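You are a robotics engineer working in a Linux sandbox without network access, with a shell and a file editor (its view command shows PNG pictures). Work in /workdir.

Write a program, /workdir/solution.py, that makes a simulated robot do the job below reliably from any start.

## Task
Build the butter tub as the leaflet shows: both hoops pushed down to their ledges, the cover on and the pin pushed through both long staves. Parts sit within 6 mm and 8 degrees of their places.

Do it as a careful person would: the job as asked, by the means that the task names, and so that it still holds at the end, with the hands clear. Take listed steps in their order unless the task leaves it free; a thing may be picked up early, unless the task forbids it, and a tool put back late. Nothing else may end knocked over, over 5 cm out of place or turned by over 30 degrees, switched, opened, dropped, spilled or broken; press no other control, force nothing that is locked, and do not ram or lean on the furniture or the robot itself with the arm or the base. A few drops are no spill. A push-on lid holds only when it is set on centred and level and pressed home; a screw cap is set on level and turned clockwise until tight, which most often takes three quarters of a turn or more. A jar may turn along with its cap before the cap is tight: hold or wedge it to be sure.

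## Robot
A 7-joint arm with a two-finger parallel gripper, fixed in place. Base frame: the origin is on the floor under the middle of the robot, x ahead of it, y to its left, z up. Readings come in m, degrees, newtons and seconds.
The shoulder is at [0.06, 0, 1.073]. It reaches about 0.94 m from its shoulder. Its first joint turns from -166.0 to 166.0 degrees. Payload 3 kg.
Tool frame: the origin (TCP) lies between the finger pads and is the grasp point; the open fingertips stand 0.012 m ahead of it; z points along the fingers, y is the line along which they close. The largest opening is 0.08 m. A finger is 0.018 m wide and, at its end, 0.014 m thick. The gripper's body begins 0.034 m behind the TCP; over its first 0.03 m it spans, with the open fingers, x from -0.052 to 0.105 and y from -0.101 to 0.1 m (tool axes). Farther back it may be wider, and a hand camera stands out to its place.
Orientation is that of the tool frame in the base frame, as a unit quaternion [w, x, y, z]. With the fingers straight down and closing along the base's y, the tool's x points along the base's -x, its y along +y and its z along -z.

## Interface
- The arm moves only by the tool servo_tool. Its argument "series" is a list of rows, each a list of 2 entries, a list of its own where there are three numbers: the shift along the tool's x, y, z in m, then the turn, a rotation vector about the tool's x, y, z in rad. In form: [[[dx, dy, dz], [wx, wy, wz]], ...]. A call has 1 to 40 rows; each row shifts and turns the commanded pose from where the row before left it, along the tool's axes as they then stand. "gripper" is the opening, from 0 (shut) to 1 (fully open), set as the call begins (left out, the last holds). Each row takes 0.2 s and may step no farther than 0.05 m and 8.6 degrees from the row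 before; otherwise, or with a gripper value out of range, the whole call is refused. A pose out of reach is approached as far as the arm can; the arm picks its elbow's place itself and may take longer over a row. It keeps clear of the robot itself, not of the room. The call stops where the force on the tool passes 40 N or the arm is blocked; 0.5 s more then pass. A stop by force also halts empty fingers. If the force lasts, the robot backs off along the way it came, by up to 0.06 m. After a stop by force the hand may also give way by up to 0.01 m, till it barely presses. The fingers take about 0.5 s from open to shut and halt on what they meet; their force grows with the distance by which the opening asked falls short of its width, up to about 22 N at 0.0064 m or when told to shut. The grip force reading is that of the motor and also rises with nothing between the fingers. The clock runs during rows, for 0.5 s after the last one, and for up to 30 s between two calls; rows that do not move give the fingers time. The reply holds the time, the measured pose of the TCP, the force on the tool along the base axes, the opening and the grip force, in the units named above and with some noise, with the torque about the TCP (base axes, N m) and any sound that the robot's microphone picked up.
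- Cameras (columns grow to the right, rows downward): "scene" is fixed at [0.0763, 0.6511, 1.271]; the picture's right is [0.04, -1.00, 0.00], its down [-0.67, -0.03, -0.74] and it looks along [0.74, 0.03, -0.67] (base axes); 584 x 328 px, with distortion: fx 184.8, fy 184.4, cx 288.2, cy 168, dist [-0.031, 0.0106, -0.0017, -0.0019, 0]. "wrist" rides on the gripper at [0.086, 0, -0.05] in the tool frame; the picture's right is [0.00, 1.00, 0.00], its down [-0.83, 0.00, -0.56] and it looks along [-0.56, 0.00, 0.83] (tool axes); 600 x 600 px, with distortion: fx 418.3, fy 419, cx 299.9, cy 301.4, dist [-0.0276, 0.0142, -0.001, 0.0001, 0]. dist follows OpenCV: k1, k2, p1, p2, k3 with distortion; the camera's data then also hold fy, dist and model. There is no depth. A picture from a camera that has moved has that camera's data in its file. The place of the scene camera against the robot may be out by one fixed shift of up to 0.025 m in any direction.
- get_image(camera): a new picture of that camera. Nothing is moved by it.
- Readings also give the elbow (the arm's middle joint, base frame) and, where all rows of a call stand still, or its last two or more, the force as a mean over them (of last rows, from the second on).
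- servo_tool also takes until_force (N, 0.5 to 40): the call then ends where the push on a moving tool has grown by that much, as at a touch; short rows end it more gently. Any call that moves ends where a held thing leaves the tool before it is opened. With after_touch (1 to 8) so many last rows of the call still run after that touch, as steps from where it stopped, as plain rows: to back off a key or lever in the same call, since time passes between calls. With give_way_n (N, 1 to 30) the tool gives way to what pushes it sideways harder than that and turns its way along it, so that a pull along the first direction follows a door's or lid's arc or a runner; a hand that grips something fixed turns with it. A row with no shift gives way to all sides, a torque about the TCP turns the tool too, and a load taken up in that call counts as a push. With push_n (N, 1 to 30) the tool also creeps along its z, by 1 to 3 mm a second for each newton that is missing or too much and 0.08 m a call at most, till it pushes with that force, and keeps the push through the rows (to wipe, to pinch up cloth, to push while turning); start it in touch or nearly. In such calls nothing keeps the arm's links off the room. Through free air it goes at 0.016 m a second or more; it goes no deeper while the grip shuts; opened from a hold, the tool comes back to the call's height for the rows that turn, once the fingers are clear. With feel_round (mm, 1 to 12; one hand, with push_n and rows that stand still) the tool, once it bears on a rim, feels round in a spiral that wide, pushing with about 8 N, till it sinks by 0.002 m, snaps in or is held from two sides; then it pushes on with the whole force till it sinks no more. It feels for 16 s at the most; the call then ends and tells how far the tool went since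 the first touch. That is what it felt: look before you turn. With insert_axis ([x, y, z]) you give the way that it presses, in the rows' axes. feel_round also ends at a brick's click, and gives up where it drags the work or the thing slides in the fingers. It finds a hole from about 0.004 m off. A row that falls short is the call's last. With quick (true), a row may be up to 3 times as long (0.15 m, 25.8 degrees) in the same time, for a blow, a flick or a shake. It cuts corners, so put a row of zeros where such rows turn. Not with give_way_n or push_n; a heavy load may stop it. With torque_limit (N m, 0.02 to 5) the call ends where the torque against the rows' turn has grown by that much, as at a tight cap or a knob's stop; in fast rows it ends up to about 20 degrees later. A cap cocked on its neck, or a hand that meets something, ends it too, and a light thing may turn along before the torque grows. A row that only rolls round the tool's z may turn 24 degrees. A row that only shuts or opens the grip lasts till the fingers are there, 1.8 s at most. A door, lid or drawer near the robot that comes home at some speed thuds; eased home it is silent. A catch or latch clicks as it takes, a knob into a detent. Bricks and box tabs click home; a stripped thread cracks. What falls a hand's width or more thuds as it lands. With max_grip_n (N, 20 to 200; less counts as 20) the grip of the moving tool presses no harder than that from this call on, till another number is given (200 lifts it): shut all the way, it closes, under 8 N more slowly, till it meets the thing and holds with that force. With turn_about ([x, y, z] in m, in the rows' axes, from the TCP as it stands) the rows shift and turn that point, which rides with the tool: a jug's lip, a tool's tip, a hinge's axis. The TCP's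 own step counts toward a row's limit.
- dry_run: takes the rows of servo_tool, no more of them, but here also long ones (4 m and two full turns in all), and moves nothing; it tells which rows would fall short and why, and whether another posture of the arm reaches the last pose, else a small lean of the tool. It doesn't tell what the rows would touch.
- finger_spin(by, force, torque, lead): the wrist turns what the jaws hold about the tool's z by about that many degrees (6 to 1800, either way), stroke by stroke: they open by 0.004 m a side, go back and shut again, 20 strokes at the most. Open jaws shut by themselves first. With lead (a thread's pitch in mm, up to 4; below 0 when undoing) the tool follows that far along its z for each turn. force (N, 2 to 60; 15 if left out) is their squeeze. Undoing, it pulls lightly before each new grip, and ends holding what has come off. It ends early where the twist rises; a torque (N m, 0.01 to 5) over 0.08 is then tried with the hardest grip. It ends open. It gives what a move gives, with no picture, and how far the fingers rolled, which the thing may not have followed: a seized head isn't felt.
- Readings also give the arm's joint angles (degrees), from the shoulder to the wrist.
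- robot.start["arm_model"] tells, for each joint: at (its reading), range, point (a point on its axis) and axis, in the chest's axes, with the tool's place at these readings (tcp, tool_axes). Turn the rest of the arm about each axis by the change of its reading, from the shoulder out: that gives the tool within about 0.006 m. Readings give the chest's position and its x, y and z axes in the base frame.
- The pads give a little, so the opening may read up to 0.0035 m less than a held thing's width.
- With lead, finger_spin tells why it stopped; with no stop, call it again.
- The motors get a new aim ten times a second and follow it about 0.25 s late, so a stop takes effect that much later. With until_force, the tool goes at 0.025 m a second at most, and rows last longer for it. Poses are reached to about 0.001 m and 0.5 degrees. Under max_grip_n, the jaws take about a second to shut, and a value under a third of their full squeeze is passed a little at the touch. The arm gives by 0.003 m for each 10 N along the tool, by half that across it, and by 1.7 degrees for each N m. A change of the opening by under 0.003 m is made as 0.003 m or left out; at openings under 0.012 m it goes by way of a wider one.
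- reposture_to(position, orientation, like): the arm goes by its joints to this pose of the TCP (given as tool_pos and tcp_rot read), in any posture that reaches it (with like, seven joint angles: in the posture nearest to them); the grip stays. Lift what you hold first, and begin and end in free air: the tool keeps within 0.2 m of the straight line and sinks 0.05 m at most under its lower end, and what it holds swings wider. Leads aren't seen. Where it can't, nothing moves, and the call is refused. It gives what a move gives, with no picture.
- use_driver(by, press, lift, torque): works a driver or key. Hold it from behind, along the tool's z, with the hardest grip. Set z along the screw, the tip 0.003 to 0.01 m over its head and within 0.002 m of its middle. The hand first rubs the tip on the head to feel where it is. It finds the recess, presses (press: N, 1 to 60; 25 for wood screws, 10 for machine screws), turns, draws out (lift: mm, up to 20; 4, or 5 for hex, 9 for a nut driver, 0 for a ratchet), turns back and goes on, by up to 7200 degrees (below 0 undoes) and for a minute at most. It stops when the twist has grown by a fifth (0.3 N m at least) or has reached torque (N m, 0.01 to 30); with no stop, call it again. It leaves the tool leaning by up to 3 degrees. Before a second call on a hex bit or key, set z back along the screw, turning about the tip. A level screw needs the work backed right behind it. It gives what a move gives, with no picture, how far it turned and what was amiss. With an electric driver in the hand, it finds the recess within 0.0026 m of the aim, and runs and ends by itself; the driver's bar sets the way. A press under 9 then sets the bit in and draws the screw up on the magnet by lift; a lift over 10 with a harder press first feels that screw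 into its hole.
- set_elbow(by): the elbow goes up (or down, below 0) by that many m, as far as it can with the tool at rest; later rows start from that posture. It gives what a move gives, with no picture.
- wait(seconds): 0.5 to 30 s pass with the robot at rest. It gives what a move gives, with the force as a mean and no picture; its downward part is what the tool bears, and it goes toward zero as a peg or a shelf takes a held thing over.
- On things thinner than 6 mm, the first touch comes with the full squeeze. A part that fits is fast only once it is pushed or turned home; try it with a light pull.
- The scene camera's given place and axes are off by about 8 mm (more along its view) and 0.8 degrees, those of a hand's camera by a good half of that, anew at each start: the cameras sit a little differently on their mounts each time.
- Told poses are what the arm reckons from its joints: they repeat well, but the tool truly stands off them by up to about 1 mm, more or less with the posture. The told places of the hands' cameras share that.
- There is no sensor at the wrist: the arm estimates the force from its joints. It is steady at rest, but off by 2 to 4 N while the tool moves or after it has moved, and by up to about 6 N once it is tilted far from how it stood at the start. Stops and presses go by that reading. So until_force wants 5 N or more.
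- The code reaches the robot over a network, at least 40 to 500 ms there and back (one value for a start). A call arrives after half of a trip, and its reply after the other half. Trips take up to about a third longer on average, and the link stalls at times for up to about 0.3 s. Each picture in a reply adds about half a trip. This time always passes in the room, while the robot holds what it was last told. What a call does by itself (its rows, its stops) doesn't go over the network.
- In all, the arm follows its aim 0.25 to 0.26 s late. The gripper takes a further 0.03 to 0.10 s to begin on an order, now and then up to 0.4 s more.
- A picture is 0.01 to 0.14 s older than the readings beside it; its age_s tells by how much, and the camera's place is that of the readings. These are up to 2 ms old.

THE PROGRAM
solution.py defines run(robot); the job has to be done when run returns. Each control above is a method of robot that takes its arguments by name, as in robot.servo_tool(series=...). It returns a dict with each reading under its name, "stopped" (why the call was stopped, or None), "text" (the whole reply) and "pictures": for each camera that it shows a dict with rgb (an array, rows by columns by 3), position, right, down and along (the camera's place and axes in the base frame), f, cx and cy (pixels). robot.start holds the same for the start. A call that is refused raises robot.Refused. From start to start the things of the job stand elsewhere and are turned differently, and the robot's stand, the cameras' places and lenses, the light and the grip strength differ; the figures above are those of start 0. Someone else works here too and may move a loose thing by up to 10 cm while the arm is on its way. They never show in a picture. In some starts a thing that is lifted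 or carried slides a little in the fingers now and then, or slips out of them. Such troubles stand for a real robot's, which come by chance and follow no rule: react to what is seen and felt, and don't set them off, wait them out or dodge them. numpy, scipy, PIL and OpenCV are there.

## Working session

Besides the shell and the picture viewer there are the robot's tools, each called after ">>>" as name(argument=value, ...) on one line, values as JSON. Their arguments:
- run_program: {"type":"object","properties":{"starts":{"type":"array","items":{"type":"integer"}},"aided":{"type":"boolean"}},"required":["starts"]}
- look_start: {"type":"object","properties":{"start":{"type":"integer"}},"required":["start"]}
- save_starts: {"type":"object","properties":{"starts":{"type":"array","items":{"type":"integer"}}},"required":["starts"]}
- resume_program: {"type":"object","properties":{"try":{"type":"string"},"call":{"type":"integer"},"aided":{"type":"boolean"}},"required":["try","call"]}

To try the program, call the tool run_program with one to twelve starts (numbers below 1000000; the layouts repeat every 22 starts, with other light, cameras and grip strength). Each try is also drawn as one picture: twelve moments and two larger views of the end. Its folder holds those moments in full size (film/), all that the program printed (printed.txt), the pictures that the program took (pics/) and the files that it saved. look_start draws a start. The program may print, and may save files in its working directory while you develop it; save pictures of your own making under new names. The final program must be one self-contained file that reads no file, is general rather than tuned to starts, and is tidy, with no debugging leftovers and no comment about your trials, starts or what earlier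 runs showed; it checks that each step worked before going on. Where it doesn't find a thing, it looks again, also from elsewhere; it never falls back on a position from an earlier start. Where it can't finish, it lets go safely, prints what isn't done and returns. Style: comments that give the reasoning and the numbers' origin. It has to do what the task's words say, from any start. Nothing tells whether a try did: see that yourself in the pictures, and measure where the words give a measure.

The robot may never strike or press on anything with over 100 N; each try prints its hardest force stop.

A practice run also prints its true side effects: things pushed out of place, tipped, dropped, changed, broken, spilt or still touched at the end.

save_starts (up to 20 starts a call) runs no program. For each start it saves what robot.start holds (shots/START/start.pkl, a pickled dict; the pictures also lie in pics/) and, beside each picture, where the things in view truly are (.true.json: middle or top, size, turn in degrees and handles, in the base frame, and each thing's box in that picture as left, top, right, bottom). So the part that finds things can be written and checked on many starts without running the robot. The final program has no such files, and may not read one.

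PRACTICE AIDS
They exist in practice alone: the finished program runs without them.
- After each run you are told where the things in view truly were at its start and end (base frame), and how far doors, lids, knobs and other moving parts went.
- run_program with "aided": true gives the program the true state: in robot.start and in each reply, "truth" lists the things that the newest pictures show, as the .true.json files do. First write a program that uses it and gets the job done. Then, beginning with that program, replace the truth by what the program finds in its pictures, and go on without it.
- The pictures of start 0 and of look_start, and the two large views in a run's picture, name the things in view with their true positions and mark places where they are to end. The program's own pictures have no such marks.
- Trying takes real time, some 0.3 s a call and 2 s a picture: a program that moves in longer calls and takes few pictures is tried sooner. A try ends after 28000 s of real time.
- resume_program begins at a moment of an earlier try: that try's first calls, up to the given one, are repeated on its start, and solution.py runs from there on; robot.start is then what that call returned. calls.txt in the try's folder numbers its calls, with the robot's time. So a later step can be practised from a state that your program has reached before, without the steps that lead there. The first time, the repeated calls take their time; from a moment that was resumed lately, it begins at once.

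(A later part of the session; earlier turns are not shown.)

```bash
cd /workdir/dev; cat src/90_job.py src/86_hand.py
```

```text
# ------------------------------------------------------------------ the job


class Job:
    def __init__(self, robot):
        self.arm = Arm(robot)
        self.scene = Scene(self.arm)
        self.hand = Hand(self.scene)

    def make(self, move, goals):
        """Make a planned move from what a close look shows. Gives the place that the part went to, if it was carried."""
        scene, hand, part = self.scene, self.hand, move.part
        views = scene.check(part)
        if move.plan is None:
            return hand.slide(move, views) if move.step is None else hand.nudge(move, views)
        place = move.plan[1].place
        places = [goal for goal in goals if goal.name == place.name] or [place]
        move = carry(scene, part, places)
        if not move:
            raise Trouble(f"seen closely, the {part.shape.name} cannot be taken as planned")
        scene.forget(part)      # if it stood in the tub, its place is empty from now on
        scene.loose.append(part)
        hand.take(part, move.plan[0], views)
        return hand.put(places)

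    def at_a_loss(self, shape):
        """With no move to make, look closely at the parts of this kind, for they may be false finds, and then everywhere."""
        self.scene.slides = self.scene.slides[-1:]
        for part in [p for p in self.scene.loose if p.shape is shape]:
            part.failed, part.stuck = part.failed[-1:], True
            self.scene.check(part)
        self.scene.look_everywhere()
        self.scene.look_round(self.scene.tub.middle)
        raise Trouble(f"no {shape.name} can be taken")

    def recover(self):
        """After a trouble, what the hand holds is put somewhere safe, and the tub is looked at anew."""
        scene, hand = self.scene, self.hand
        hand.back_out()
        if not hand.part:
            return
        for choose in (stations, lying_places):
            if hand.part:
                places = choose(scene, hand.part)
                for place in places:
                    place.cost += 10 * norm(place.T[:3, 3] - hand.part.middle)
                with reported():
                    hand.put(places)
        if hand.part:
            hand.put_anyhow()
        if any(scene.missing(shape) > 0 for shape in STAVES):       # what was in the way may be a lost stave
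            scene.look_round(scene.tub.middle)
        self.check_tub()

    def check_tub(self):
        """Look whether the staves stand in their places; in doubt, look again from all sides."""
        scene = self.scene
        scene.sort_out()
        views = scene.look_into_tub()
        doubtful = scene.review_tub(views, 0.3) and LIGHT_HOOP not in scene.built
        if doubtful or not all(scene.update(scene.built[shape], views) for shape in (COVER, PIN) if shape in scene.built):
            scene.look_round(scene.tub.middle)
        scene.sort_out()

    def straighten_staves(self):
        """A stave that leans inward by over 2.5 degrees is in its neighbour's way, so it is set upright."""
        scene = self.scene
        for k, stave in scene.built.items():
            place = groove_place(scene, k, 0.7)
            if apply(inv(place.T) @ stave.T, stave.shape.height * UP)[0] < -0.045 * stave.shape.height:
                self.hand.straighten(stave, place)

    def next_stave(self):
        """One move toward the next stave of the leaflet."""
        scene = self.scene
        empty = [k for k in ORDER if k not in scene.built]
        shape = stave_for(empty[0])
        goals = [place for k in (empty[:1] if shape is SHORT else empty) if stave_for(k) is shape
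                 for place in groove_places(scene, k)]
        move = clearing_move(scene) or dismantling_move(scene) or next_move(scene, shape, goals) or self.at_a_loss(shape)
        from_tub = move.part in scene.built.values()
        place = self.make(move, goals)
        if from_tub:        # a fallen stave may have leaned on it
            scene.look_round(scene.tub.middle)
        elif place and place.name is not None:
            self.check_tub()
            self.straighten_staves()

    def fit_part(self, shape):
        """One move toward putting a hoop, the cover or the pin on the tub."""
        scene = self.scene
        if shape is PIN:
            scene.look_at_holes()
        goals = final_places(scene, shape)
        if self.make(next_move(scene, shape, goals) or self.at_a_loss(shape), goals) in goals:
            self.check_tub()

    def push_hoop(self, shape):
        """A hoop that is pushed on one side locks, so it is pushed from four sides in turn, till it is felt on its ledge on all."""
        scene, heights = self.scene, []
        for sides in 3 * [(234, 252, 270), (54, 72, 90), (306, 288, 270), (126, 108, 90)]:
            heights.append(self.hand.push_hoop(shape, sides))
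            felt = [height for height in heights[-4:] if height is not None]
            if len(heights) >= 4 and felt and max(felt) < 2.5 * MM:
                break
        else:
            raise Trouble(f"the {shape.name} does not go down to its ledge")
        if max(felt) < -4 * MM:
            scene.forget(scene.built[shape])
            scene.look_round(scene.tub.middle)
            raise Trouble(f"the {shape.name} is not on the tub")
        scene.pushed.add(shape)
        for k in range(10):
            scene.built[k].T = groove_place(scene, k, HOOPED_LEAN).T
        self.check_tub()

    def steps_left(self):
        """What the leaflet still asks for, in its order: the words for each step and the way to get on with it."""
        scene = self.scene
        steps = [("finding the parts", scene.survey, self.scene.surveyed),
                 ("the staves", self.next_stave, all(k in scene.built for k in range(10)))]
        for shape in HOOPS + (COVER, PIN):
            steps.append((f"putting the {shape.name} on", partial(self.fit_part, shape), shape in scene.built))
            if shape in HOOPS:
                steps.append((f"pushing the {shape.name} down", partial(self.push_hoop, shape), shape in scene.pushed))
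        return [(words, step) for words, step, done in steps if not done]

    def build(self):
        """The job takes some 30 moves. It is given up after 200, or after 30 without progress."""
        best, idle = np.inf, 0
        for _ in range(200):
            left = self.steps_left()
            still = len(left) - len(self.scene.built)
            best, idle = min(best, still), (idle + 1) * (still >= best)
            if not left or idle > 30:
                break
            with reported():
                left[0][1]()
            with reported():
                self.recover()


@contextmanager
def reported():
    """Whatever goes wrong in a step is told, and the job goes on from a new look."""
    try:
        yield
    except Exception as trouble:
        print(f"{type(trouble).__name__}: {trouble}.")


def run(robot):
    job = Job(robot)
    job.build()
    with reported():
        job.hand.withdraw()
    left = [words for words, _ in job.steps_left()]
    print(f"Not done: {', '.join(left)}." if left else "The tub is built.")
# ------------------------------------------------------------------ handling the parts


class Hand:
    """Takes, carries, sets down and slides parts. Each step is checked by touch or by sight."""

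    def __init__(self, scene):
        self.scene, self.arm = scene, scene.arm
        self.part = self.grip = self.width = None       # what it holds, and that part's pose in the tool frame

    @property
    def boxes(self):
        held = placed(self.grip, self.part.shape.boxes) if self.part else NO_BOXES
        return np.concatenate([hand_boxes(self.arm.opening), held])

    def go(self, q, goal):
        travel(self.arm, q, goal, self.boxes, self.scene.obstacles(self.part))

    def back_out(self):
        """If the hand stands so tightly that no way up is clear, it feels its way to where there is the most room."""
        arm, tool, obstacles = self.arm, self.boxes, self.scene.obstacles(self.part)
        if room_on_way(arm.q, tool, obstacles) > 0.02 or len(ways_up(arm.q, tool, obstacles)) > 1:
            return
        steps = [rise * UP + 0.06 * level_dir(a * DEG) for rise in (0.02, 0.1) for a in range(0, 360, 45)] + [0.1 * UP]
        ways = [follow(arm.q, between(arm.T, shifted(arm.T, step), 0.02, 1)) for step in steps]
        merits = [-np.inf if way is None else room_on_way(way[-1], tool, obstacles) + 3 * room_on_way(way, tool, obstacles)
                  for way in ways]
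        arm.feel(shifted(arm.T, steps[np.argmax(merits)]), force=8)

    def glance(self, part, views):
        """A last look, for someone may have moved the part meanwhile. Gives the small motion by which its pose changed."""
        scene, view, before = self.scene, self.arm.picture(), part.T
        here = scene.refit(part, [view], (4, 3, 2))
        if here.shown > 150 and (here.score < 0.3 or norm(here.middle - part.middle) > 6 * MM):
            scene.views = []
            raise Trouble(f"the {part.shape.name} seems to have moved")
        part.T = scene.refit(part, views + [view], (3, 2, 2)).T
        scene.views = []
        return part.T @ inv(before)

    def take(self, part, hold, views):
        arm = self.arm
        opening = opening_for(hold.width, PLAY)
        arm.grip(opening)
        # A symmetric part is from now on reckoned in the turn for which the grasp was planned.
        part.failed, part.T = [inv(hold.T) @ part.T @ T for T in part.failed], hold.T
        goal = hold.T @ hold.grasp
        part.failed.append(hold.grasp)      # till it has been set down well
        self.go(hold.q_empty, shifted(goal, hold.way))
        goal = self.glance(part, views) @ goal
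        # Where the bite is small, the fingertips go on till they feel what the part lies on.
        deeper = 2.5 * MM * hold.shallow
        arm.servo(shifted(goal, hold.way))
        if arm.feel(goal, shifted(goal, -deeper * UP)) < deeper + 2.5 * MM:
            arm.grip(0)
            self.width = hold.width
            if self.is_gripping():
                self.part, self.grip = part, inv(arm.T) @ part.T
                return self.lift(hold)
            arm.grip(opening)
        arm.feel(shifted(goal, hold.way), force=15)
        raise Trouble(f"the fingers did not get hold of the {part.shape.name}")

    def is_gripping(self):
        # The pads give by up to 3.5 mm.
        return max(self.width - 5 * MM, 0.35 * self.width) < self.arm.opening < self.width + 2.5 * MM

    def lift(self, hold):
        """Lift the part free, and see that it still sits well enough in the fingers to be carried."""
        arm, part, start, way, gripped = self.arm, self.part, self.arm.T, hold.laden[-1], self.grip
        if arm.feel(shifted(start, 0.3 * way), force=14) > 4 * MM and self.is_gripping():
            arm.servo(start)
            self.let_go(hold.way)
            raise Trouble(f"the {part.shape.name} is caught on something")
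        arm.servo(shifted(start, way), step=0.015)
        if not self.measure():
            arm.feel(start, force=6)
            self.let_go(hold.way)
            self.scene.look_round(part.middle)
            raise Trouble(f"the {part.shape.name} was not to be seen in the fingers")
        if apart(inv(gripped), inv(self.grip))[0] > 6 * MM and point_gaps(arm.T[None, :3, 3], part.boxes).min() > 3 * MM:
            raise Trouble(f"the {part.shape.name} has slid to the ends of the fingers")

    def measure(self):
        """See how the part sits in the fingers, for it may slide or swing. Gives the view, if it shows that."""
        arm, part, view = self.arm, self.part, self.arm.picture(with_fingers=True)
        if not self.is_gripping():
            self.part = None
            self.scene.forget(part)
            self.let_go(0.03 * UP)
            self.scene.look_round(arm.T[:3, 3], 0.16)
            raise Trouble(f"the {part.shape.name} slipped out of the fingers")
        cover = np.concatenate([placed(arm.T, grown(fingers(arm.opening + MM), -0.5 * MM)), solid(self.scene.built.values())])
        held = held_pose(part.shape, arm.T, self.grip, view, cover)
        if held:
            if part.shape is PIN:       # its roll cannot be seen
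                held.T = pose(axes(held.T[:3, 2], (arm.T @ self.grip)[:3, 0]), held.T[:3, 3])
            self.grip, part.T = inv(arm.T) @ held.T, held.T
        return held and view

    def best_drop(self, places):
        """The best hold in which the part, as it sits in the fingers, can be brought to one of the places; or None."""
        arm, obstacles = self.arm, self.scene.obstacles(self.part)
        grasp = Grasps(inv(self.grip)[None], np.array([self.width]), np.zeros(1), np.zeros(1), np.zeros(1, bool))
        for squeeze in (0, 1.5 * MM, 3 * MM):
            ends = drops(self.part.shape, grasp, places, obstacles, squeeze)
            for hold in ends:       # once the hand is there, it had better stay
                hold.cost -= close_to(shifted(hold.T, hold.laden[-1]), arm.T @ self.grip, 0.03, 15 * DEG)
            for _ in range(6):
                plan = cheapest([ends], obstacles)
                if not plan:
                    break
                if route(arm.q, plan[0].q_laden, self.boxes, obstacles) is not None:
                    return plan[0]
                ends.remove(plan[0])
        return None

    def bring(self, places):
        """Carry the part to where the way into the best of the places begins; gives the hold and a view from there.

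        If it has slid on the way, the hand may have to stand otherwise, so that is planned anew.
        """
        for allowed in (2, 2, 4, 5):
            grip, hold = self.grip, self.best_drop(places)
            if not hold:
                break
            try:
                self.go(hold.q_laden, shifted(hold.T @ hold.grasp, hold.laden[-1]))
            finally:
                view = self.measure()
            if not view:
                break
            if close_to(grip, self.grip, allowed * MM, allowed * DEG):
                return hold, view
        raise Trouble(f"held as it is, the {self.part.shape.name} cannot be put there")

    def put(self, places):
        """Set the part down in one of the places, and let go once it is felt to rest there. Gives the place."""
        arm, part = self.arm, self.part
        # If it catches on an edge, it tries a little to each side.
        for aside in ((0, 0), (0, 0), (1.5, 0), (-1.5, 0), (0, 1.5), (0, -1.5)):
            hold, view = self.bring(places)
            place, places = hold.place, [hold.place]
            if place.frame is self.scene.board:
                self.scene.refit_board([view], self.in_front())
            elif not self.sees_tub(view):
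                raise Trouble("the tub is not where it was")
            if self.enter(place, pose(p=(*np.multiply(aside, MM), 0)) @ inv(place.T) @ hold.T):
                held = arm.T @ self.grip
                part.T, part.failed, part.stuck = shifted(held, (place.T[2, 3] - held[2, 3]) * UP), [], False
                self.let_go(hold.way)
                return place
        self.scene.misses.append(places[0].T[:3, 3])
        raise Trouble(f"the {part.shape.name} does not go in")

    def in_front(self):
        """The boxes of the fingers and the held part, which hide some of the camera's view."""
        self.part.T = self.arm.T @ self.grip
        return grown(np.concatenate([placed(self.arm.T, fingers(self.arm.opening)), self.part.boxes]), MM)

    def sees_tub(self, view):
        return self.scene.refit_tub([view], self.in_front())

    def enter(self, place, local):
        """Lead the held part to this pose in the place's frame. If it does not get there, lead it out again and give False."""
        arm, back = self.arm, unit(place.entry[0])
        offsets, passed, start, tub_seen = place.entry[::-1] + [np.zeros(3)], [arm.aim], place.frame.middle, True
        for leg in list(zip(offsets, offsets[1:])) if place.watched else [offsets]:
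            last, grip = leg[-1] is offsets[-1], self.grip
            way = [shifted(place.T @ local @ inv(grip), offset) for offset in leg]
            arm.feel(*way, shifted(way[-1], -last * place.beyond * back), force=place.force if last else 6, step=0.004)
            passed += [T for T in way[:-1] if place.watched or dot(T[:3, 3] - arm.T[:3, 3], back) > -MM]
            off = arm.T[:3, 3] - way[-1][:3, 3]
            if place.slack < dot(off, back) < place.guided:
                # It binds. Drawn out again, it might take the tub along, so it gets a firmer push and is left to settle.
                arm.feel(way[-1], force=12, step=0.004)
                return True
            if dot(off, back) > place.slack or norm(np.cross(off, back)) > 3 * MM or not self.is_gripping():
                break
            if place.watched and not (last and place.beyond):       # a touch in the right place needs no look
                view = arm.picture(with_fingers=True) if norm(leg[-1]) < place.hidden else self.measure()
                tub_seen = not view or self.sees_tub(view)
                pushed = dot(start - place.frame.middle, unit(leg[0] - leg[1]))
                if not tub_seen or pushed > 3 * MM or not close_to(grip, self.grip, 5 * MM, 4 * DEG):
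                    break
        else:
            return True
        arm.feel(*passed[::-1], force=15)
        if not tub_seen:
            raise Trouble("the tub has moved")
        return False

    def put_anyhow(self):
        """However the part may hang, lower it over the roomiest spot in reach till it touches, and let go."""
        arm, scene = self.arm, self.scene
        x, y = np.meshgrid(np.arange(-0.36, 0.37, 0.03), np.arange(-0.15, 0.06, 0.03))
        spots = apply(scene.board.T, np.c_[x.ravel(), y.ravel(), 0 * x.ravel()])
        tall = boxes_of(p for p in scene.parts(self.part) if p is scene.tub or p.middle[2] > scene.floor + 0.05)
        low = np.concatenate([scene.board.boxes[1:], boxes_of(scene.parts(self.part, scene.board))])
        merit = (np.minimum(point_gaps(spots, np.concatenate([scene.clutter, tall])).min(1), 0.2)
                 + np.minimum(point_gaps(spots, low).min(1), 0.1)
                 - np.maximum(0, out_from_shoulder(spots) - 0.62) - 0.1 * norm(spots - arm.T[:3, 3], axis=1))
        spot = spots[merit.argmax()]
        above = pose(axes(-UP, arm.T[:3, 0] - arm.T[:3, 2]), spot + 0.2 * UP)
        try:
            options = np.concatenate([postures(above @ pose(rot(2, a * DEG)))[:1] for a in range(0, 360, 45)])
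            q = options[np.abs(options - arm.q).max(1).argmin()]
            self.go(q, tool_pose(q))
        finally:
            arm.feel(shifted(arm.T, (spot[2] + 0.012 - arm.T[2, 3]) * UP), force=6)
            scene.forget(self.part)
            self.let_go(0.06 * UP)
        scene.look_round(spot)

    def let_go(self, way):
        self.arm.grip(opening_for(self.width, RELEASE))
        self.part = None
        self.arm.feel(shifted(self.arm.aim, way), force=15)

    def withdraw(self):
        """End with an empty hand, clear of the work."""
        if self.part:
            self.put_anyhow()
        if self.scene.board:
            self.scene.rise()

    def straighten(self, stave, place):
        """Close the fingers round the top of a leaning stave, where that top belongs."""
        arm, play = self.arm, 0.013
        grasps = grasps_of(stave.shape)
        grasps = grasps[(grasps.width < 9 * MM) & (grasps.T[:, 2, 2] < -0.97)]
        obstacles = self.scene.obstacles(stave)
        plan = cheapest([holds(place.T, grasps, play, [MM * UP], obstacles)], obstacles)
        if plan:
            goal, self.width = place.T @ plan[0].grasp, plan[0].width
            arm.grip(opening_for(self.width, play))
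            self.go(plan[0].q_empty, shifted(goal, plan[0].way))
            if arm.feel(goal) < 2.5 * MM:
                arm.grip(0)
                stave.T = place.T
            self.let_go(plan[0].way)

    def push_hoop(self, shape, sides):
        """Push a hoop down from one of these sides. Gives how far over its ledge it stays, or None if there is no way."""
        arm, found = self.arm, pushing_way(self.scene, shape, sides)
        if not found:
            return None
        q, above, home = found
        arm.grip(0)
        self.go(q, above)
        arm.feel(shifted(home, -7 * MM * UP), force=10, step=0.004)
        height = arm.T[2, 3] - home[2, 3] + 1.5 * MM        # the pads and the ledge give by that much
        arm.servo(above)
        return height

    def come_over(self, move, found, views):
        """Bring the shut fingers over the start of the path that was found for a slide or a push; gives that path."""
        self.scene.slides.append((move.part.T, move.end))
        if not found:
            raise Trouble(f"the fingers cannot get at the {move.part.shape.name} to move it")
        q, path = found
        self.arm.grip(0)
        self.go(q, shifted(path[0], 0.04 * UP))
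        self.glance(move.part, views)
        return path

    def nudge(self, move, views):
        """Set the shut fingers down behind a lying part and push it, till it is there or meets something."""
        arm, part, way = self.arm, move.part, unit(move.step)
        path = self.come_over(move, nudging_path(self.scene, part, move.step), views)
        if arm.feel(path[0]) < 2 * MM:
            arm.feel(path[-1])
            part.T = shifted(part.T, max(0, dot(arm.T[:3, 3] - path[0, :3, 3], way) - NUDGE_GAP) * way)
        arm.feel(shifted(arm.T, 0.04 * UP - NUDGE_GAP * way), force=15)
        self.scene.look_round(part.middle)

    def slide(self, move, views):
        """Press the shut fingertips on a lying part, whose pads grip better than wood on wood, and slide it."""
        arm, part = self.arm, move.part
        path = self.come_over(move, sliding_path(self.scene, part, move.motions), views)
        arm.feel(shifted(path[0], -7 * MM * UP), force=6, step=0.004)
        height = arm.T[2, 3] - path[0, 2, 3]
        if abs(height) < 6 * MM:
            if move.sinks:
                arm.servo(rest=3, push_n=8)
                arm.servo(*shifted(path[1:], height * UP), step=0.003, turn=2 * DEG, push_n=8, until_force=9)
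            else:
                # The arm gives by 3 mm for each 10 N, so this presses with about 10 N.
                pressed = shifted(path, (height - 3 * MM) * UP)
                arm.servo(pressed[0])
                arm.feel(*pressed[1:], force=15)
        arm.aim = arm.T
        done = norm((arm.T[:3, 3] - path[-1, :3, 3])[:2]) < 0.01
        part.T = move.end if done else pose(arm.T[:3, :3], np.r_[arm.T[:2, 3], path[0, 2, 3]]) @ inv(path[0]) @ part.T
        arm.servo(shifted(arm.T, 0.04 * UP))
        self.scene.check(part)


def held_pose(shape, tool, grip, view, cover):
    """The held part as fitted to one view, from its last grip and from ways in which it may have slipped; or None."""
    def attempt(T, reaches):
        return rate(fit(Part(shape, T), [view], cover, reaches, LOOSE / 4), [view], cover)

    def slipped(swings, tilts, shifts):
        return np.array([tool @ pose(rot(1, swing * DEG) @ rot(0, tilt * DEG), (x * MM, 0, z * MM)) @ grip
                         for swing, tilt, (x, z) in product(swings, tilts, shifts)])

    def likeliest(guesses, count):
        i = np.flatnonzero(shape.crease)[::2]
        along = shape.along[i] @ np.swapaxes(guesses[:, :3, :3], 1, 2)
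        value, shown = view.evidence(apply(guesses, shape.points[i]), along, view.broad_edges())
        merit = np.minimum(value, 1).sum(1) / (shown.sum(1) + 0.3 * len(i))
        return [attempt(T, (8, 5, 3, 2, 2)) for T in guesses[np.argsort(-merit)[:count]]]

    def best(fits, least):
        # The part has to lie between the pads.
        fits = [f for f in fits if f.score > least and point_gaps(apply(tool, [0.008 * UP]), f.boxes).min() < 0.011]
        return likeliest_fit(fits, tool @ grip)

    close = [attempt(tool @ grip, reaches) for reaches in ((4, 3, 2, 2), (12, 8, 5, 3, 2, 2))]
    if shape in STAVES and not best(close, 0.78):
        # It may roll over its bevels, and at its end near the camera a millimetre is a dozen pixels.
        close += [attempt(tool @ grip @ nudged(np.eye(4), shape.middle, np.array([0, 0, along * MM, 0, 0, roll * DEG])),
                          (30, 20, 14, 9, 6, 4, 3, 2, 2)) for roll in (0, -7, 7, -14, 14, -21, 21) for along in (0, -2.5, 2.5)]
    if not best(close, 0.66):
        down = -tool[2, [0, 2]]
        shifts = [d * down + step for d in range(0, 25, 3) for step in ((0, 0), (3, 0), (-3, 0), (0, 3), (0, -3))]
        close += likeliest(slipped(range(-9, 10, 3), range(-8, 9, 2), shifts), 20)
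    if not best(close, 0.55):
        shifts = list(product(range(-15, 16, 3), repeat=2))
        close += [f for f in likeliest(slipped(np.arange(-90, 91, 2.5), [0], shifts), 15) if f.score > 0.6]
    return best(close, 0.45) or best([f for f in close if apart(f.T, tool @ grip)[0] < 2 * MM], 0.3)
```

```bash
cd /workdir/dev; cat src/80_grasps.py
```

```text
# ------------------------------------------------------------------ grasps, and plans to move a part

PLAY = 4.5 * MM         # room between each finger and the part as the hand comes in
RELEASE = 2.5 * MM      # the same as it lets go
FINGER_ROOM, BODY_ROOM, LINK_ROOM = 1.2 * MM, 2.5 * MM, 12 * MM
STAND_OFF = 0.055
GROOVE_FLOOR, GROOVE_RADIUS = 5 * MM, 56 * MM


class Grasps:
    """Ways to hold a shape: tool poses in its frame, widths between the fingers, and what speaks against each.

    Grasps of one family differ only in depth. A shallow one is made with the fingertips on the table.
    """

    def __init__(self, T, width, cost, family, shallow):
        self.T, self.width, self.cost, self.family, self.shallow = T, width, cost, family, shallow

    def __len__(self):
        return len(self.T)

    def __getitem__(self, which):
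        return Grasps(*(column[which] for column in vars(self).values()))

    def hands(self, play):
        """The hand's boxes in the tool frame for each grasp."""
        spread = np.concatenate([fingers(2.0) - fingers(0.0), 0 * HAND])
        return hand_boxes(0.0) + spread * (opening_for(self.width, play) / 2)[:, None, None, None]


def opening_for(width, play):
    # The jaws reach openings under 12 mm only by way of a wider one.
    return np.maximum(width + 2 * play, 12.5 * MM)


def grasps_from(shape, table):
    """Grasps from rows of (TCP in mm, way in, closing line, width in mm, cost, family, shallow).

    The camera may be on either side; it should see the part's length, and not from too near, so that a slip can be measured.
    """
    tcp, way, closing, width, cost, family, shallow = (np.array(column * 2) for column in zip(*table))
    side = np.repeat([1, -1], len(table))
    T = pose(axes(way, side[:, None] * np.cross(closing, way)), tcp * MM)
    if shape in STAVES or shape is PIN:
        spine = apply(inv(T @ CAMERA), np.linspace(0, 2 * shape.middle[2], 16)[:, None] * UP)
        u = np.clip(spine[..., :2] / np.maximum(spine[..., 2:], 1e-3), -0.68, 0.68)
        too_near = point_gaps((T @ CAMERA)[:, :3, 3], shape.boxes).min(1) < 0.028
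        cost = cost + 1.5 * np.exp(-norm(np.ptp(u, axis=1), axis=1) / 0.2) + too_near
    grasps = Grasps(T, width * MM, cost, 2 * family + (side > 0), shallow)
    return grasps[gaps(placed(T, HAND), shape.boxes, 0.004).min(1) > 2.5 * MM]


def edge_grasps(shape, roll):
    """The pads close on the stave's outer corners, their line turned by roll about its length.

    They have to reach past those corners, since the bevels squeeze out of the grip.
    """
    top = shape.height / MM
    spots = [(22, 10.9, 42.1), (40, 10.9, 42.1), (67, 8, 40.2), (76, 8, 40.2), (85, 8, 40.2)]
    spots += [(z, 5.2, 38.4) for z in np.arange(108, top - 8, 14)]
    table = []
    for family, ((z, x, width), angle, side) in enumerate(product(spots, (0, 20, 35, 44, 52, 60, 70, 80, 90, 102, 115), (1, -1))):
        sin, cos = np.sin(angle * DEG), np.cos(angle * DEG)
        way = rot(2, roll) @ (side * sin, 0, -cos)
        deepest = 12 * sin + 9 * abs(cos)
        # One pad bites more than the middle and one less. Rolled by about 18 degrees,
        # the one on the inner face's side of the corner may lie flat on its bevel.
        lever = 20 * abs(np.sin(roll))
        spare = min(lever, (x - 2) * (side > 0 and abs(roll) > 11.5 * DEG) - lever)
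        for least in [b for b in (1, 2, 3, 4.5, 6.5, 9) if b < deepest + spare - 1 and angle > 30] + [deepest + spare]:
            if least > 0.9:
                tcp = np.array([x, 0, z]) - (deepest + spare - least) / max(sin, 0.1) * way
                cost = 0.3 + 0.8 * np.exp(-least / 2.5) + 0.025 * min(abs(roll) / DEG, 10) + 0.005 * abs(z - 0.5 * top)
                table.append((tcp, way, rot(2, roll)[:, 1], width * np.cos(roll), cost, family, least < 6))
    return table


def face_grasps(shape):
    """The outer pad has to cover the crown of the stave's arc, so it may be 7.5 mm off the middle at most.

    The deeper the stave is in the fingers, the farther it can slide before it falls.
    """
    top = shape.height / MM
    spots = [(top - 4, 8), (top - 8, 8), (top - 14, 8), (top - 29, 8 if top > 150 else 11), (76, 11), (32, 14)]
    spots += [(125, 8)] * (top > 150)
    table = []
    for (z, width), angle, y in product(spots, (0, 6, 12, 20, 35, 50, 65, 78, 90, 110), (-7.5, -4, 0, 4, 7.5)):
        for side in (1, -1) if angle else (1,):
            way = np.array([0, side * np.sin(angle * DEG), -np.cos(angle * DEG)])
            cost = 0.004 * y * y + 0.005 * angle + 0.003 * max(0, top - 30 - z) + np.exp((z - top) / 12)
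            table.append(((width / 2, y, z), way, (1, 0, 0), width, cost, 1000 + len(table), False))
    return table


def hoop_grasps(shape):
    """The wall is pinched by its upper part, so that the rest can go over the staves."""
    table = []
    for family, lean in enumerate(np.array([0, -15, 15, -30, 30, -45, 45]) * DEG):
        way = rot(0, lean) @ -UP
        tip = np.array([shape.radius / MM, 0, 9 + 9 * abs(np.sin(lean))])
        table.append((tip - 12 * way, way, (1, 0, 0), 5.1, 0.02 * abs(lean) / DEG, family, False))
    return table


def cover_grasps():
    table = []
    for x, lean in product((0, -12, 12, -24, 24), np.array([0, -15, 15, -30, 30, -45, 45]) * DEG):
        way = rot(1, lean) @ -UP
        tip = np.array([x, 0, 19.5 + 9 * abs(np.sin(lean))])
        table.append((tip - 12 * way, way, (0, 1, 0), 16, 0.01 * abs(x) + 0.015 * abs(lean) / DEG, len(table), False))
    return table


def pin_grasps():
    """By the head, to push it home, best with the hand leaning so that the camera looks ahead; by the shaft, to lay it elsewhere."""
    table = []
    for family, ((z, width), angle) in enumerate(product(((160, 19.8), (125, 10), (90, 10), (55, 10)), (45, 52, 60, 75, 90, 110, 130))):
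        sin, cos = np.sin(angle * DEG), np.cos(angle * DEG)
        way = np.array([sin, 0, -cos])
        for bite in (3, 5, 8, 11):
            tcp = z * UP - (12 * sin + 9 * abs(cos) - bite) / sin * way
            table.append((tcp, way, (0, 1, 0), width, 0.9 * np.exp(-bite / 3) + 0.008 * abs(angle - 50), family, bite < 7))
    return table


@lru_cache(maxsize=None)
def grasps_of(shape, rolls=()):
    if shape in STAVES:
        table = edge_grasps(shape, 0.0) + face_grasps(shape)
        for k, roll in enumerate(rolls, 1):
            table += [(*row[:5], row[5] + 2000 * k, row[6]) for row in edge_grasps(shape, roll * DEG)]
        return grasps_from(shape, table)
    return grasps_from(shape, cover_grasps() if shape is COVER else pin_grasps() if shape is PIN else hoop_grasps(shape))


def grasps_for(part):
    """A lying stave also gets grasps with a more level closing line, so that both fingers can get low.

    Far out, the hand may have to lean across the stave to reach it at all.
    """
    x, y, z = part.T[2, :3]
    if part.shape not in STAVES or abs(z) > 0.9 or abs(y) > abs(x):
        return grasps_of(part.shape)
    level = int(round(np.clip(np.arctan(y / x) / DEG, -20, 20)))
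    rolls = {roll for roll in (level, level - np.sign(level) * 4, level - np.sign(level) * 8)
             if roll * level > 0 and (roll == level or abs(roll) > 3)}
    if out_from_shoulder(part.middle) > 0.76:
        rolls |= {-10, -5, 5, 10}
    return grasps_of(part.shape, tuple(sorted(rolls)))


def alike(shape, T):
    """The poses in which the part looks the same."""
    if shape in STAVES:
        return [T]
    if shape is PIN:        # its x points down, or nearly
        T = pose(axes(T[:3, 2], (1e-3, 0, -1)), T[:3, 3])
        return [T @ pose(rot(2, angle * DEG)) for angle in (0, -25, 25, -50, 50)]
    count = 2 if shape is COVER else 24
    return [T @ pose(rot(2, 2 * np.pi * k / count)) for k in range(count)]


def hand_room(tools, hands, obstacles):
    """For each tool pose, how much more room than they need the fingers and the rest of the hand have."""
    boxes = hands @ np.swapaxes(tools[:, None, :3, :3], -1, -2)
    boxes[..., 3, :] += tools[:, None, :3, 3]
    boxes[..., 4, :] = hands[..., 4, :]
    room = gaps(boxes, obstacles, 0.016)
    return np.minimum(room[:, :6].min(1) - FINGER_ROOM, (room[:, 6:].min(1) - BODY_ROOM) / 3)


class Hold:
    """The hand on a part at one pose: the way by which it comes or goes empty, and the way that it goes laden."""

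    def __init__(self, T, grasps, k, way, laden, cost, squeeze):
        self.T, self.index, self.way, self.laden, self.cost = T, k, way, laden, cost
        self.link_room = LINK_ROOM - 2 * squeeze
        self.grasp, self.width, self.shallow = grasps.T[k], grasps.width[k], grasps.shallow[k]
        self.place = self.q_empty = self.q_laden = None

    def check(self, obstacles):
        """Find the best posture from which the arm can go both ways, and add its cost where that is highest."""
        tool, least = self.T @ self.grasp, np.inf
        for q in few_postures(tool):
            if posture_cost(q) > least - 0.15:
                break
            ways = []
            for offsets in ([self.way], self.laden):
                stops = [tool] + [shifted(tool, offset) for offset in offsets]
                ways.append(follow(q, np.concatenate([between(a, b, 0.025, 1) for a, b in zip(stops, stops[1:])])))
            if all(way is not None for way in ways):
                run = np.concatenate([[q]] + ways)
                if posture_cost(run).max() < least and gaps(link_boxes(run), obstacles).min() > self.link_room:
                    least, self.q_empty, self.q_laden = posture_cost(run).max(), ways[0][-1], ways[1][-1]
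        self.cost += least


def holds(T, grasps, play, laden, obstacles, squeeze=0.0):
    """The grasps of a part at T that leave the hand room, also on its way; laden lists offsets, the nearest first.

    Once a part is in the hand there is no choice of grasp, and the hand may squeeze by more closely.
    """
    tools, hands = T @ grasps.T, grown(grasps.hands(play), -squeeze)
    live = np.flatnonzero((tools[:, 2, 2] < 0.1) & in_reach(tools))
    room = np.full(len(tools), -1.0)
    room[live] = hand_room(tools[live], hands[live], obstacles)
    live = np.flatnonzero(room > 0)
    live = live[np.lexsort((grasps.cost[live], grasps.family[live]))]
    live = live[np.unique(grasps.family[live], return_index=True)[1]]
    for start, end in zip([np.zeros(3)] + laden, laden):
        for share in (0.4, 1):
            live = live[hand_room(shifted(tools[live], start + share * (end - start)), hands[live], obstacles) > 0]
    found = []
    back = -tools[:, :3, 2]
    rising = unit(UP - tools[:, 2:3, 1] * tools[:, :3, 1])
    for way in (back, unit(back + rising), rising):
        along = room[live]
        for distance in (0.008, 0.02, 0.035, STAND_OFF):
            along = np.minimum(along, hand_room(shifted(tools[live], distance * way[live]), hands[live], obstacles))
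        found += [Hold(T, grasps, k, STAND_OFF * way[k], laden, 0.9 * np.exp(-r / (1.3 * MM)), squeeze)
                  for k, r in zip(live, along) if r > 0]
        live = live[along <= 0]
    return found


def way_out(part, others):
    """A straight way by which the part comes free of the others, as near to straight up as can be, or None."""
    if part.shape is PIN and clash(part, [p for p in others if p.shape is LONG]):
        return 0.16 * part.T[:3, 2]
    fixed = solid(others)
    ways = [UP] + [rot(2, a * DEG) @ rot(1, e * DEG) @ UP for e in (20, 45, 70) for a in range(0, 360, 45)]
    if abs(part.T[2, 2]) > 0.9:
        ways.insert(0, part.T[:3, 2] * np.sign(part.T[2, 2]))
    least = min(gaps(placed(part.T, part.shape.core), fixed).min(), 0) - 0.5 * MM
    for way in ways:
        steps = np.arange(3, 61, 3)[:, None] * MM * way
        if gaps(placed(shifted(part.T, steps), part.shape.core), fixed).min() > least:
            return 0.06 * way
    return None


@dataclass(eq=False)
class Place:
    """Where a part may go, and how it gets there."""

    frame: Part                 # the tub or the board
    local: np.ndarray           # the part's pose in that frame
    offsets: list               # the offsets in that frame by which it comes, the last first
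    cost: float = 0.0
    name: object = None
    slack: float = 4 * MM       # how far short of its place the part may be let go
    beyond: float = 4 * MM      # how far past its place it may go in search of a touch
    guided: float = 0.0         # from how near its place on the part finds the rest of its way by itself
    force: float = 6.0          # the push at which it ends; the arm cannot feel less
    watched: bool = False       # whether the hand stops to look at each of the offsets
    hidden: float = 0.0         # from how near its place on the part is too hidden to be measured in the fingers
    squeeze: float = 0.0        # by how much the hand's margins are cut
    lying: bool = False         # whether the part may as well be let go a little higher
    lean: float = np.pi         # how far from straight down the hand may point

    @property
    def T(self):
        return self.frame.T @ self.local

    @property
    def entry(self):
        return [self.frame.T[:3, :3] @ offset for offset in self.offsets]


def drops(shape, grasps, places, obstacles, squeeze=0.0):
    """The holds in which the hand can bring a part to one of the places and let go."""
    found = []
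    for place in places:
        for T in alike(shape, shifted(place.T, place.lying * squeeze * UP)):
            for hold in holds(T, grasps, RELEASE, place.entry, obstacles, max(squeeze, place.squeeze)):
                if angle_between(T[:3, :3] @ hold.grasp[:3, 2], -UP) < place.lean:
                    hold.place = place
                    hold.cost += place.cost
                    found.append(hold)
    return found


def cheapest(sides, obstacles):
    """One hold from each list, all with the same grasp, of least cost; postures are sought only for hopeful ones."""
    def hope(hold):
        return hold.cost + 0.1 * (hold.q_empty is None)

    groups = {}
    for k, side in enumerate(sides):
        for hold in sorted(side, key=hope):
            groups.setdefault(hold.index, [[] for _ in sides])[k].append(hold)
    groups = [group for group in groups.values() if all(group)]
    for _ in range(500 * bool(groups)):
        group = min(groups, key=lambda g: sum(hope(side[0]) for side in g))
        if any(side[0].cost == np.inf for side in group):
            break
        fresh = [side for side in group if side[0].q_empty is None]
        if not fresh:
            return [side[0] for side in group]
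        fresh[0][0].check(obstacles)
        fresh[0].sort(key=hope)
    done = [[min(side, key=lambda h: np.inf if h.q_empty is None else h.cost) for side in group] for group in groups]
    done = [pair for pair in done if all(hold.q_empty is not None for hold in pair)]
    return min(done, key=total_cost, default=None)


def total_cost(plan):
    return sum(hold.cost for hold in plan) if plan else np.inf


def picks(part, others, obstacles):
    """The holds in which the hand can take the part and lift it free, and the grasps that they index."""
    lift = way_out(part, others)
    grasps = grasps_for(part)
    found = [] if lift is None else [hold for T in alike(part.shape, part.T)
                                     for hold in holds(T, grasps, PLAY, [lift], obstacles)]
    used, indices = np.unique([hold.index for hold in found], return_inverse=True)
    grasps = grasps[used.astype(int)]
    grasps.family = np.arange(len(grasps))
    for hold, index in zip(found, indices):
        hold.index = index
        hold.cost += grasps.cost[index]
        # A grasp like one that has failed is put back; after two failures it is left out.
        likeness = sum(np.exp(-np.dot(apart(part.T @ failed, hold.T @ hold.grasp), (1 / 0.02, 1 / (40 * DEG))))
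                       for failed in part.failed)
        hold.cost += 1.5 * likeness if likeness < 1.6 else np.inf
    return [hold for hold in found if hold.cost < np.inf], grasps
```

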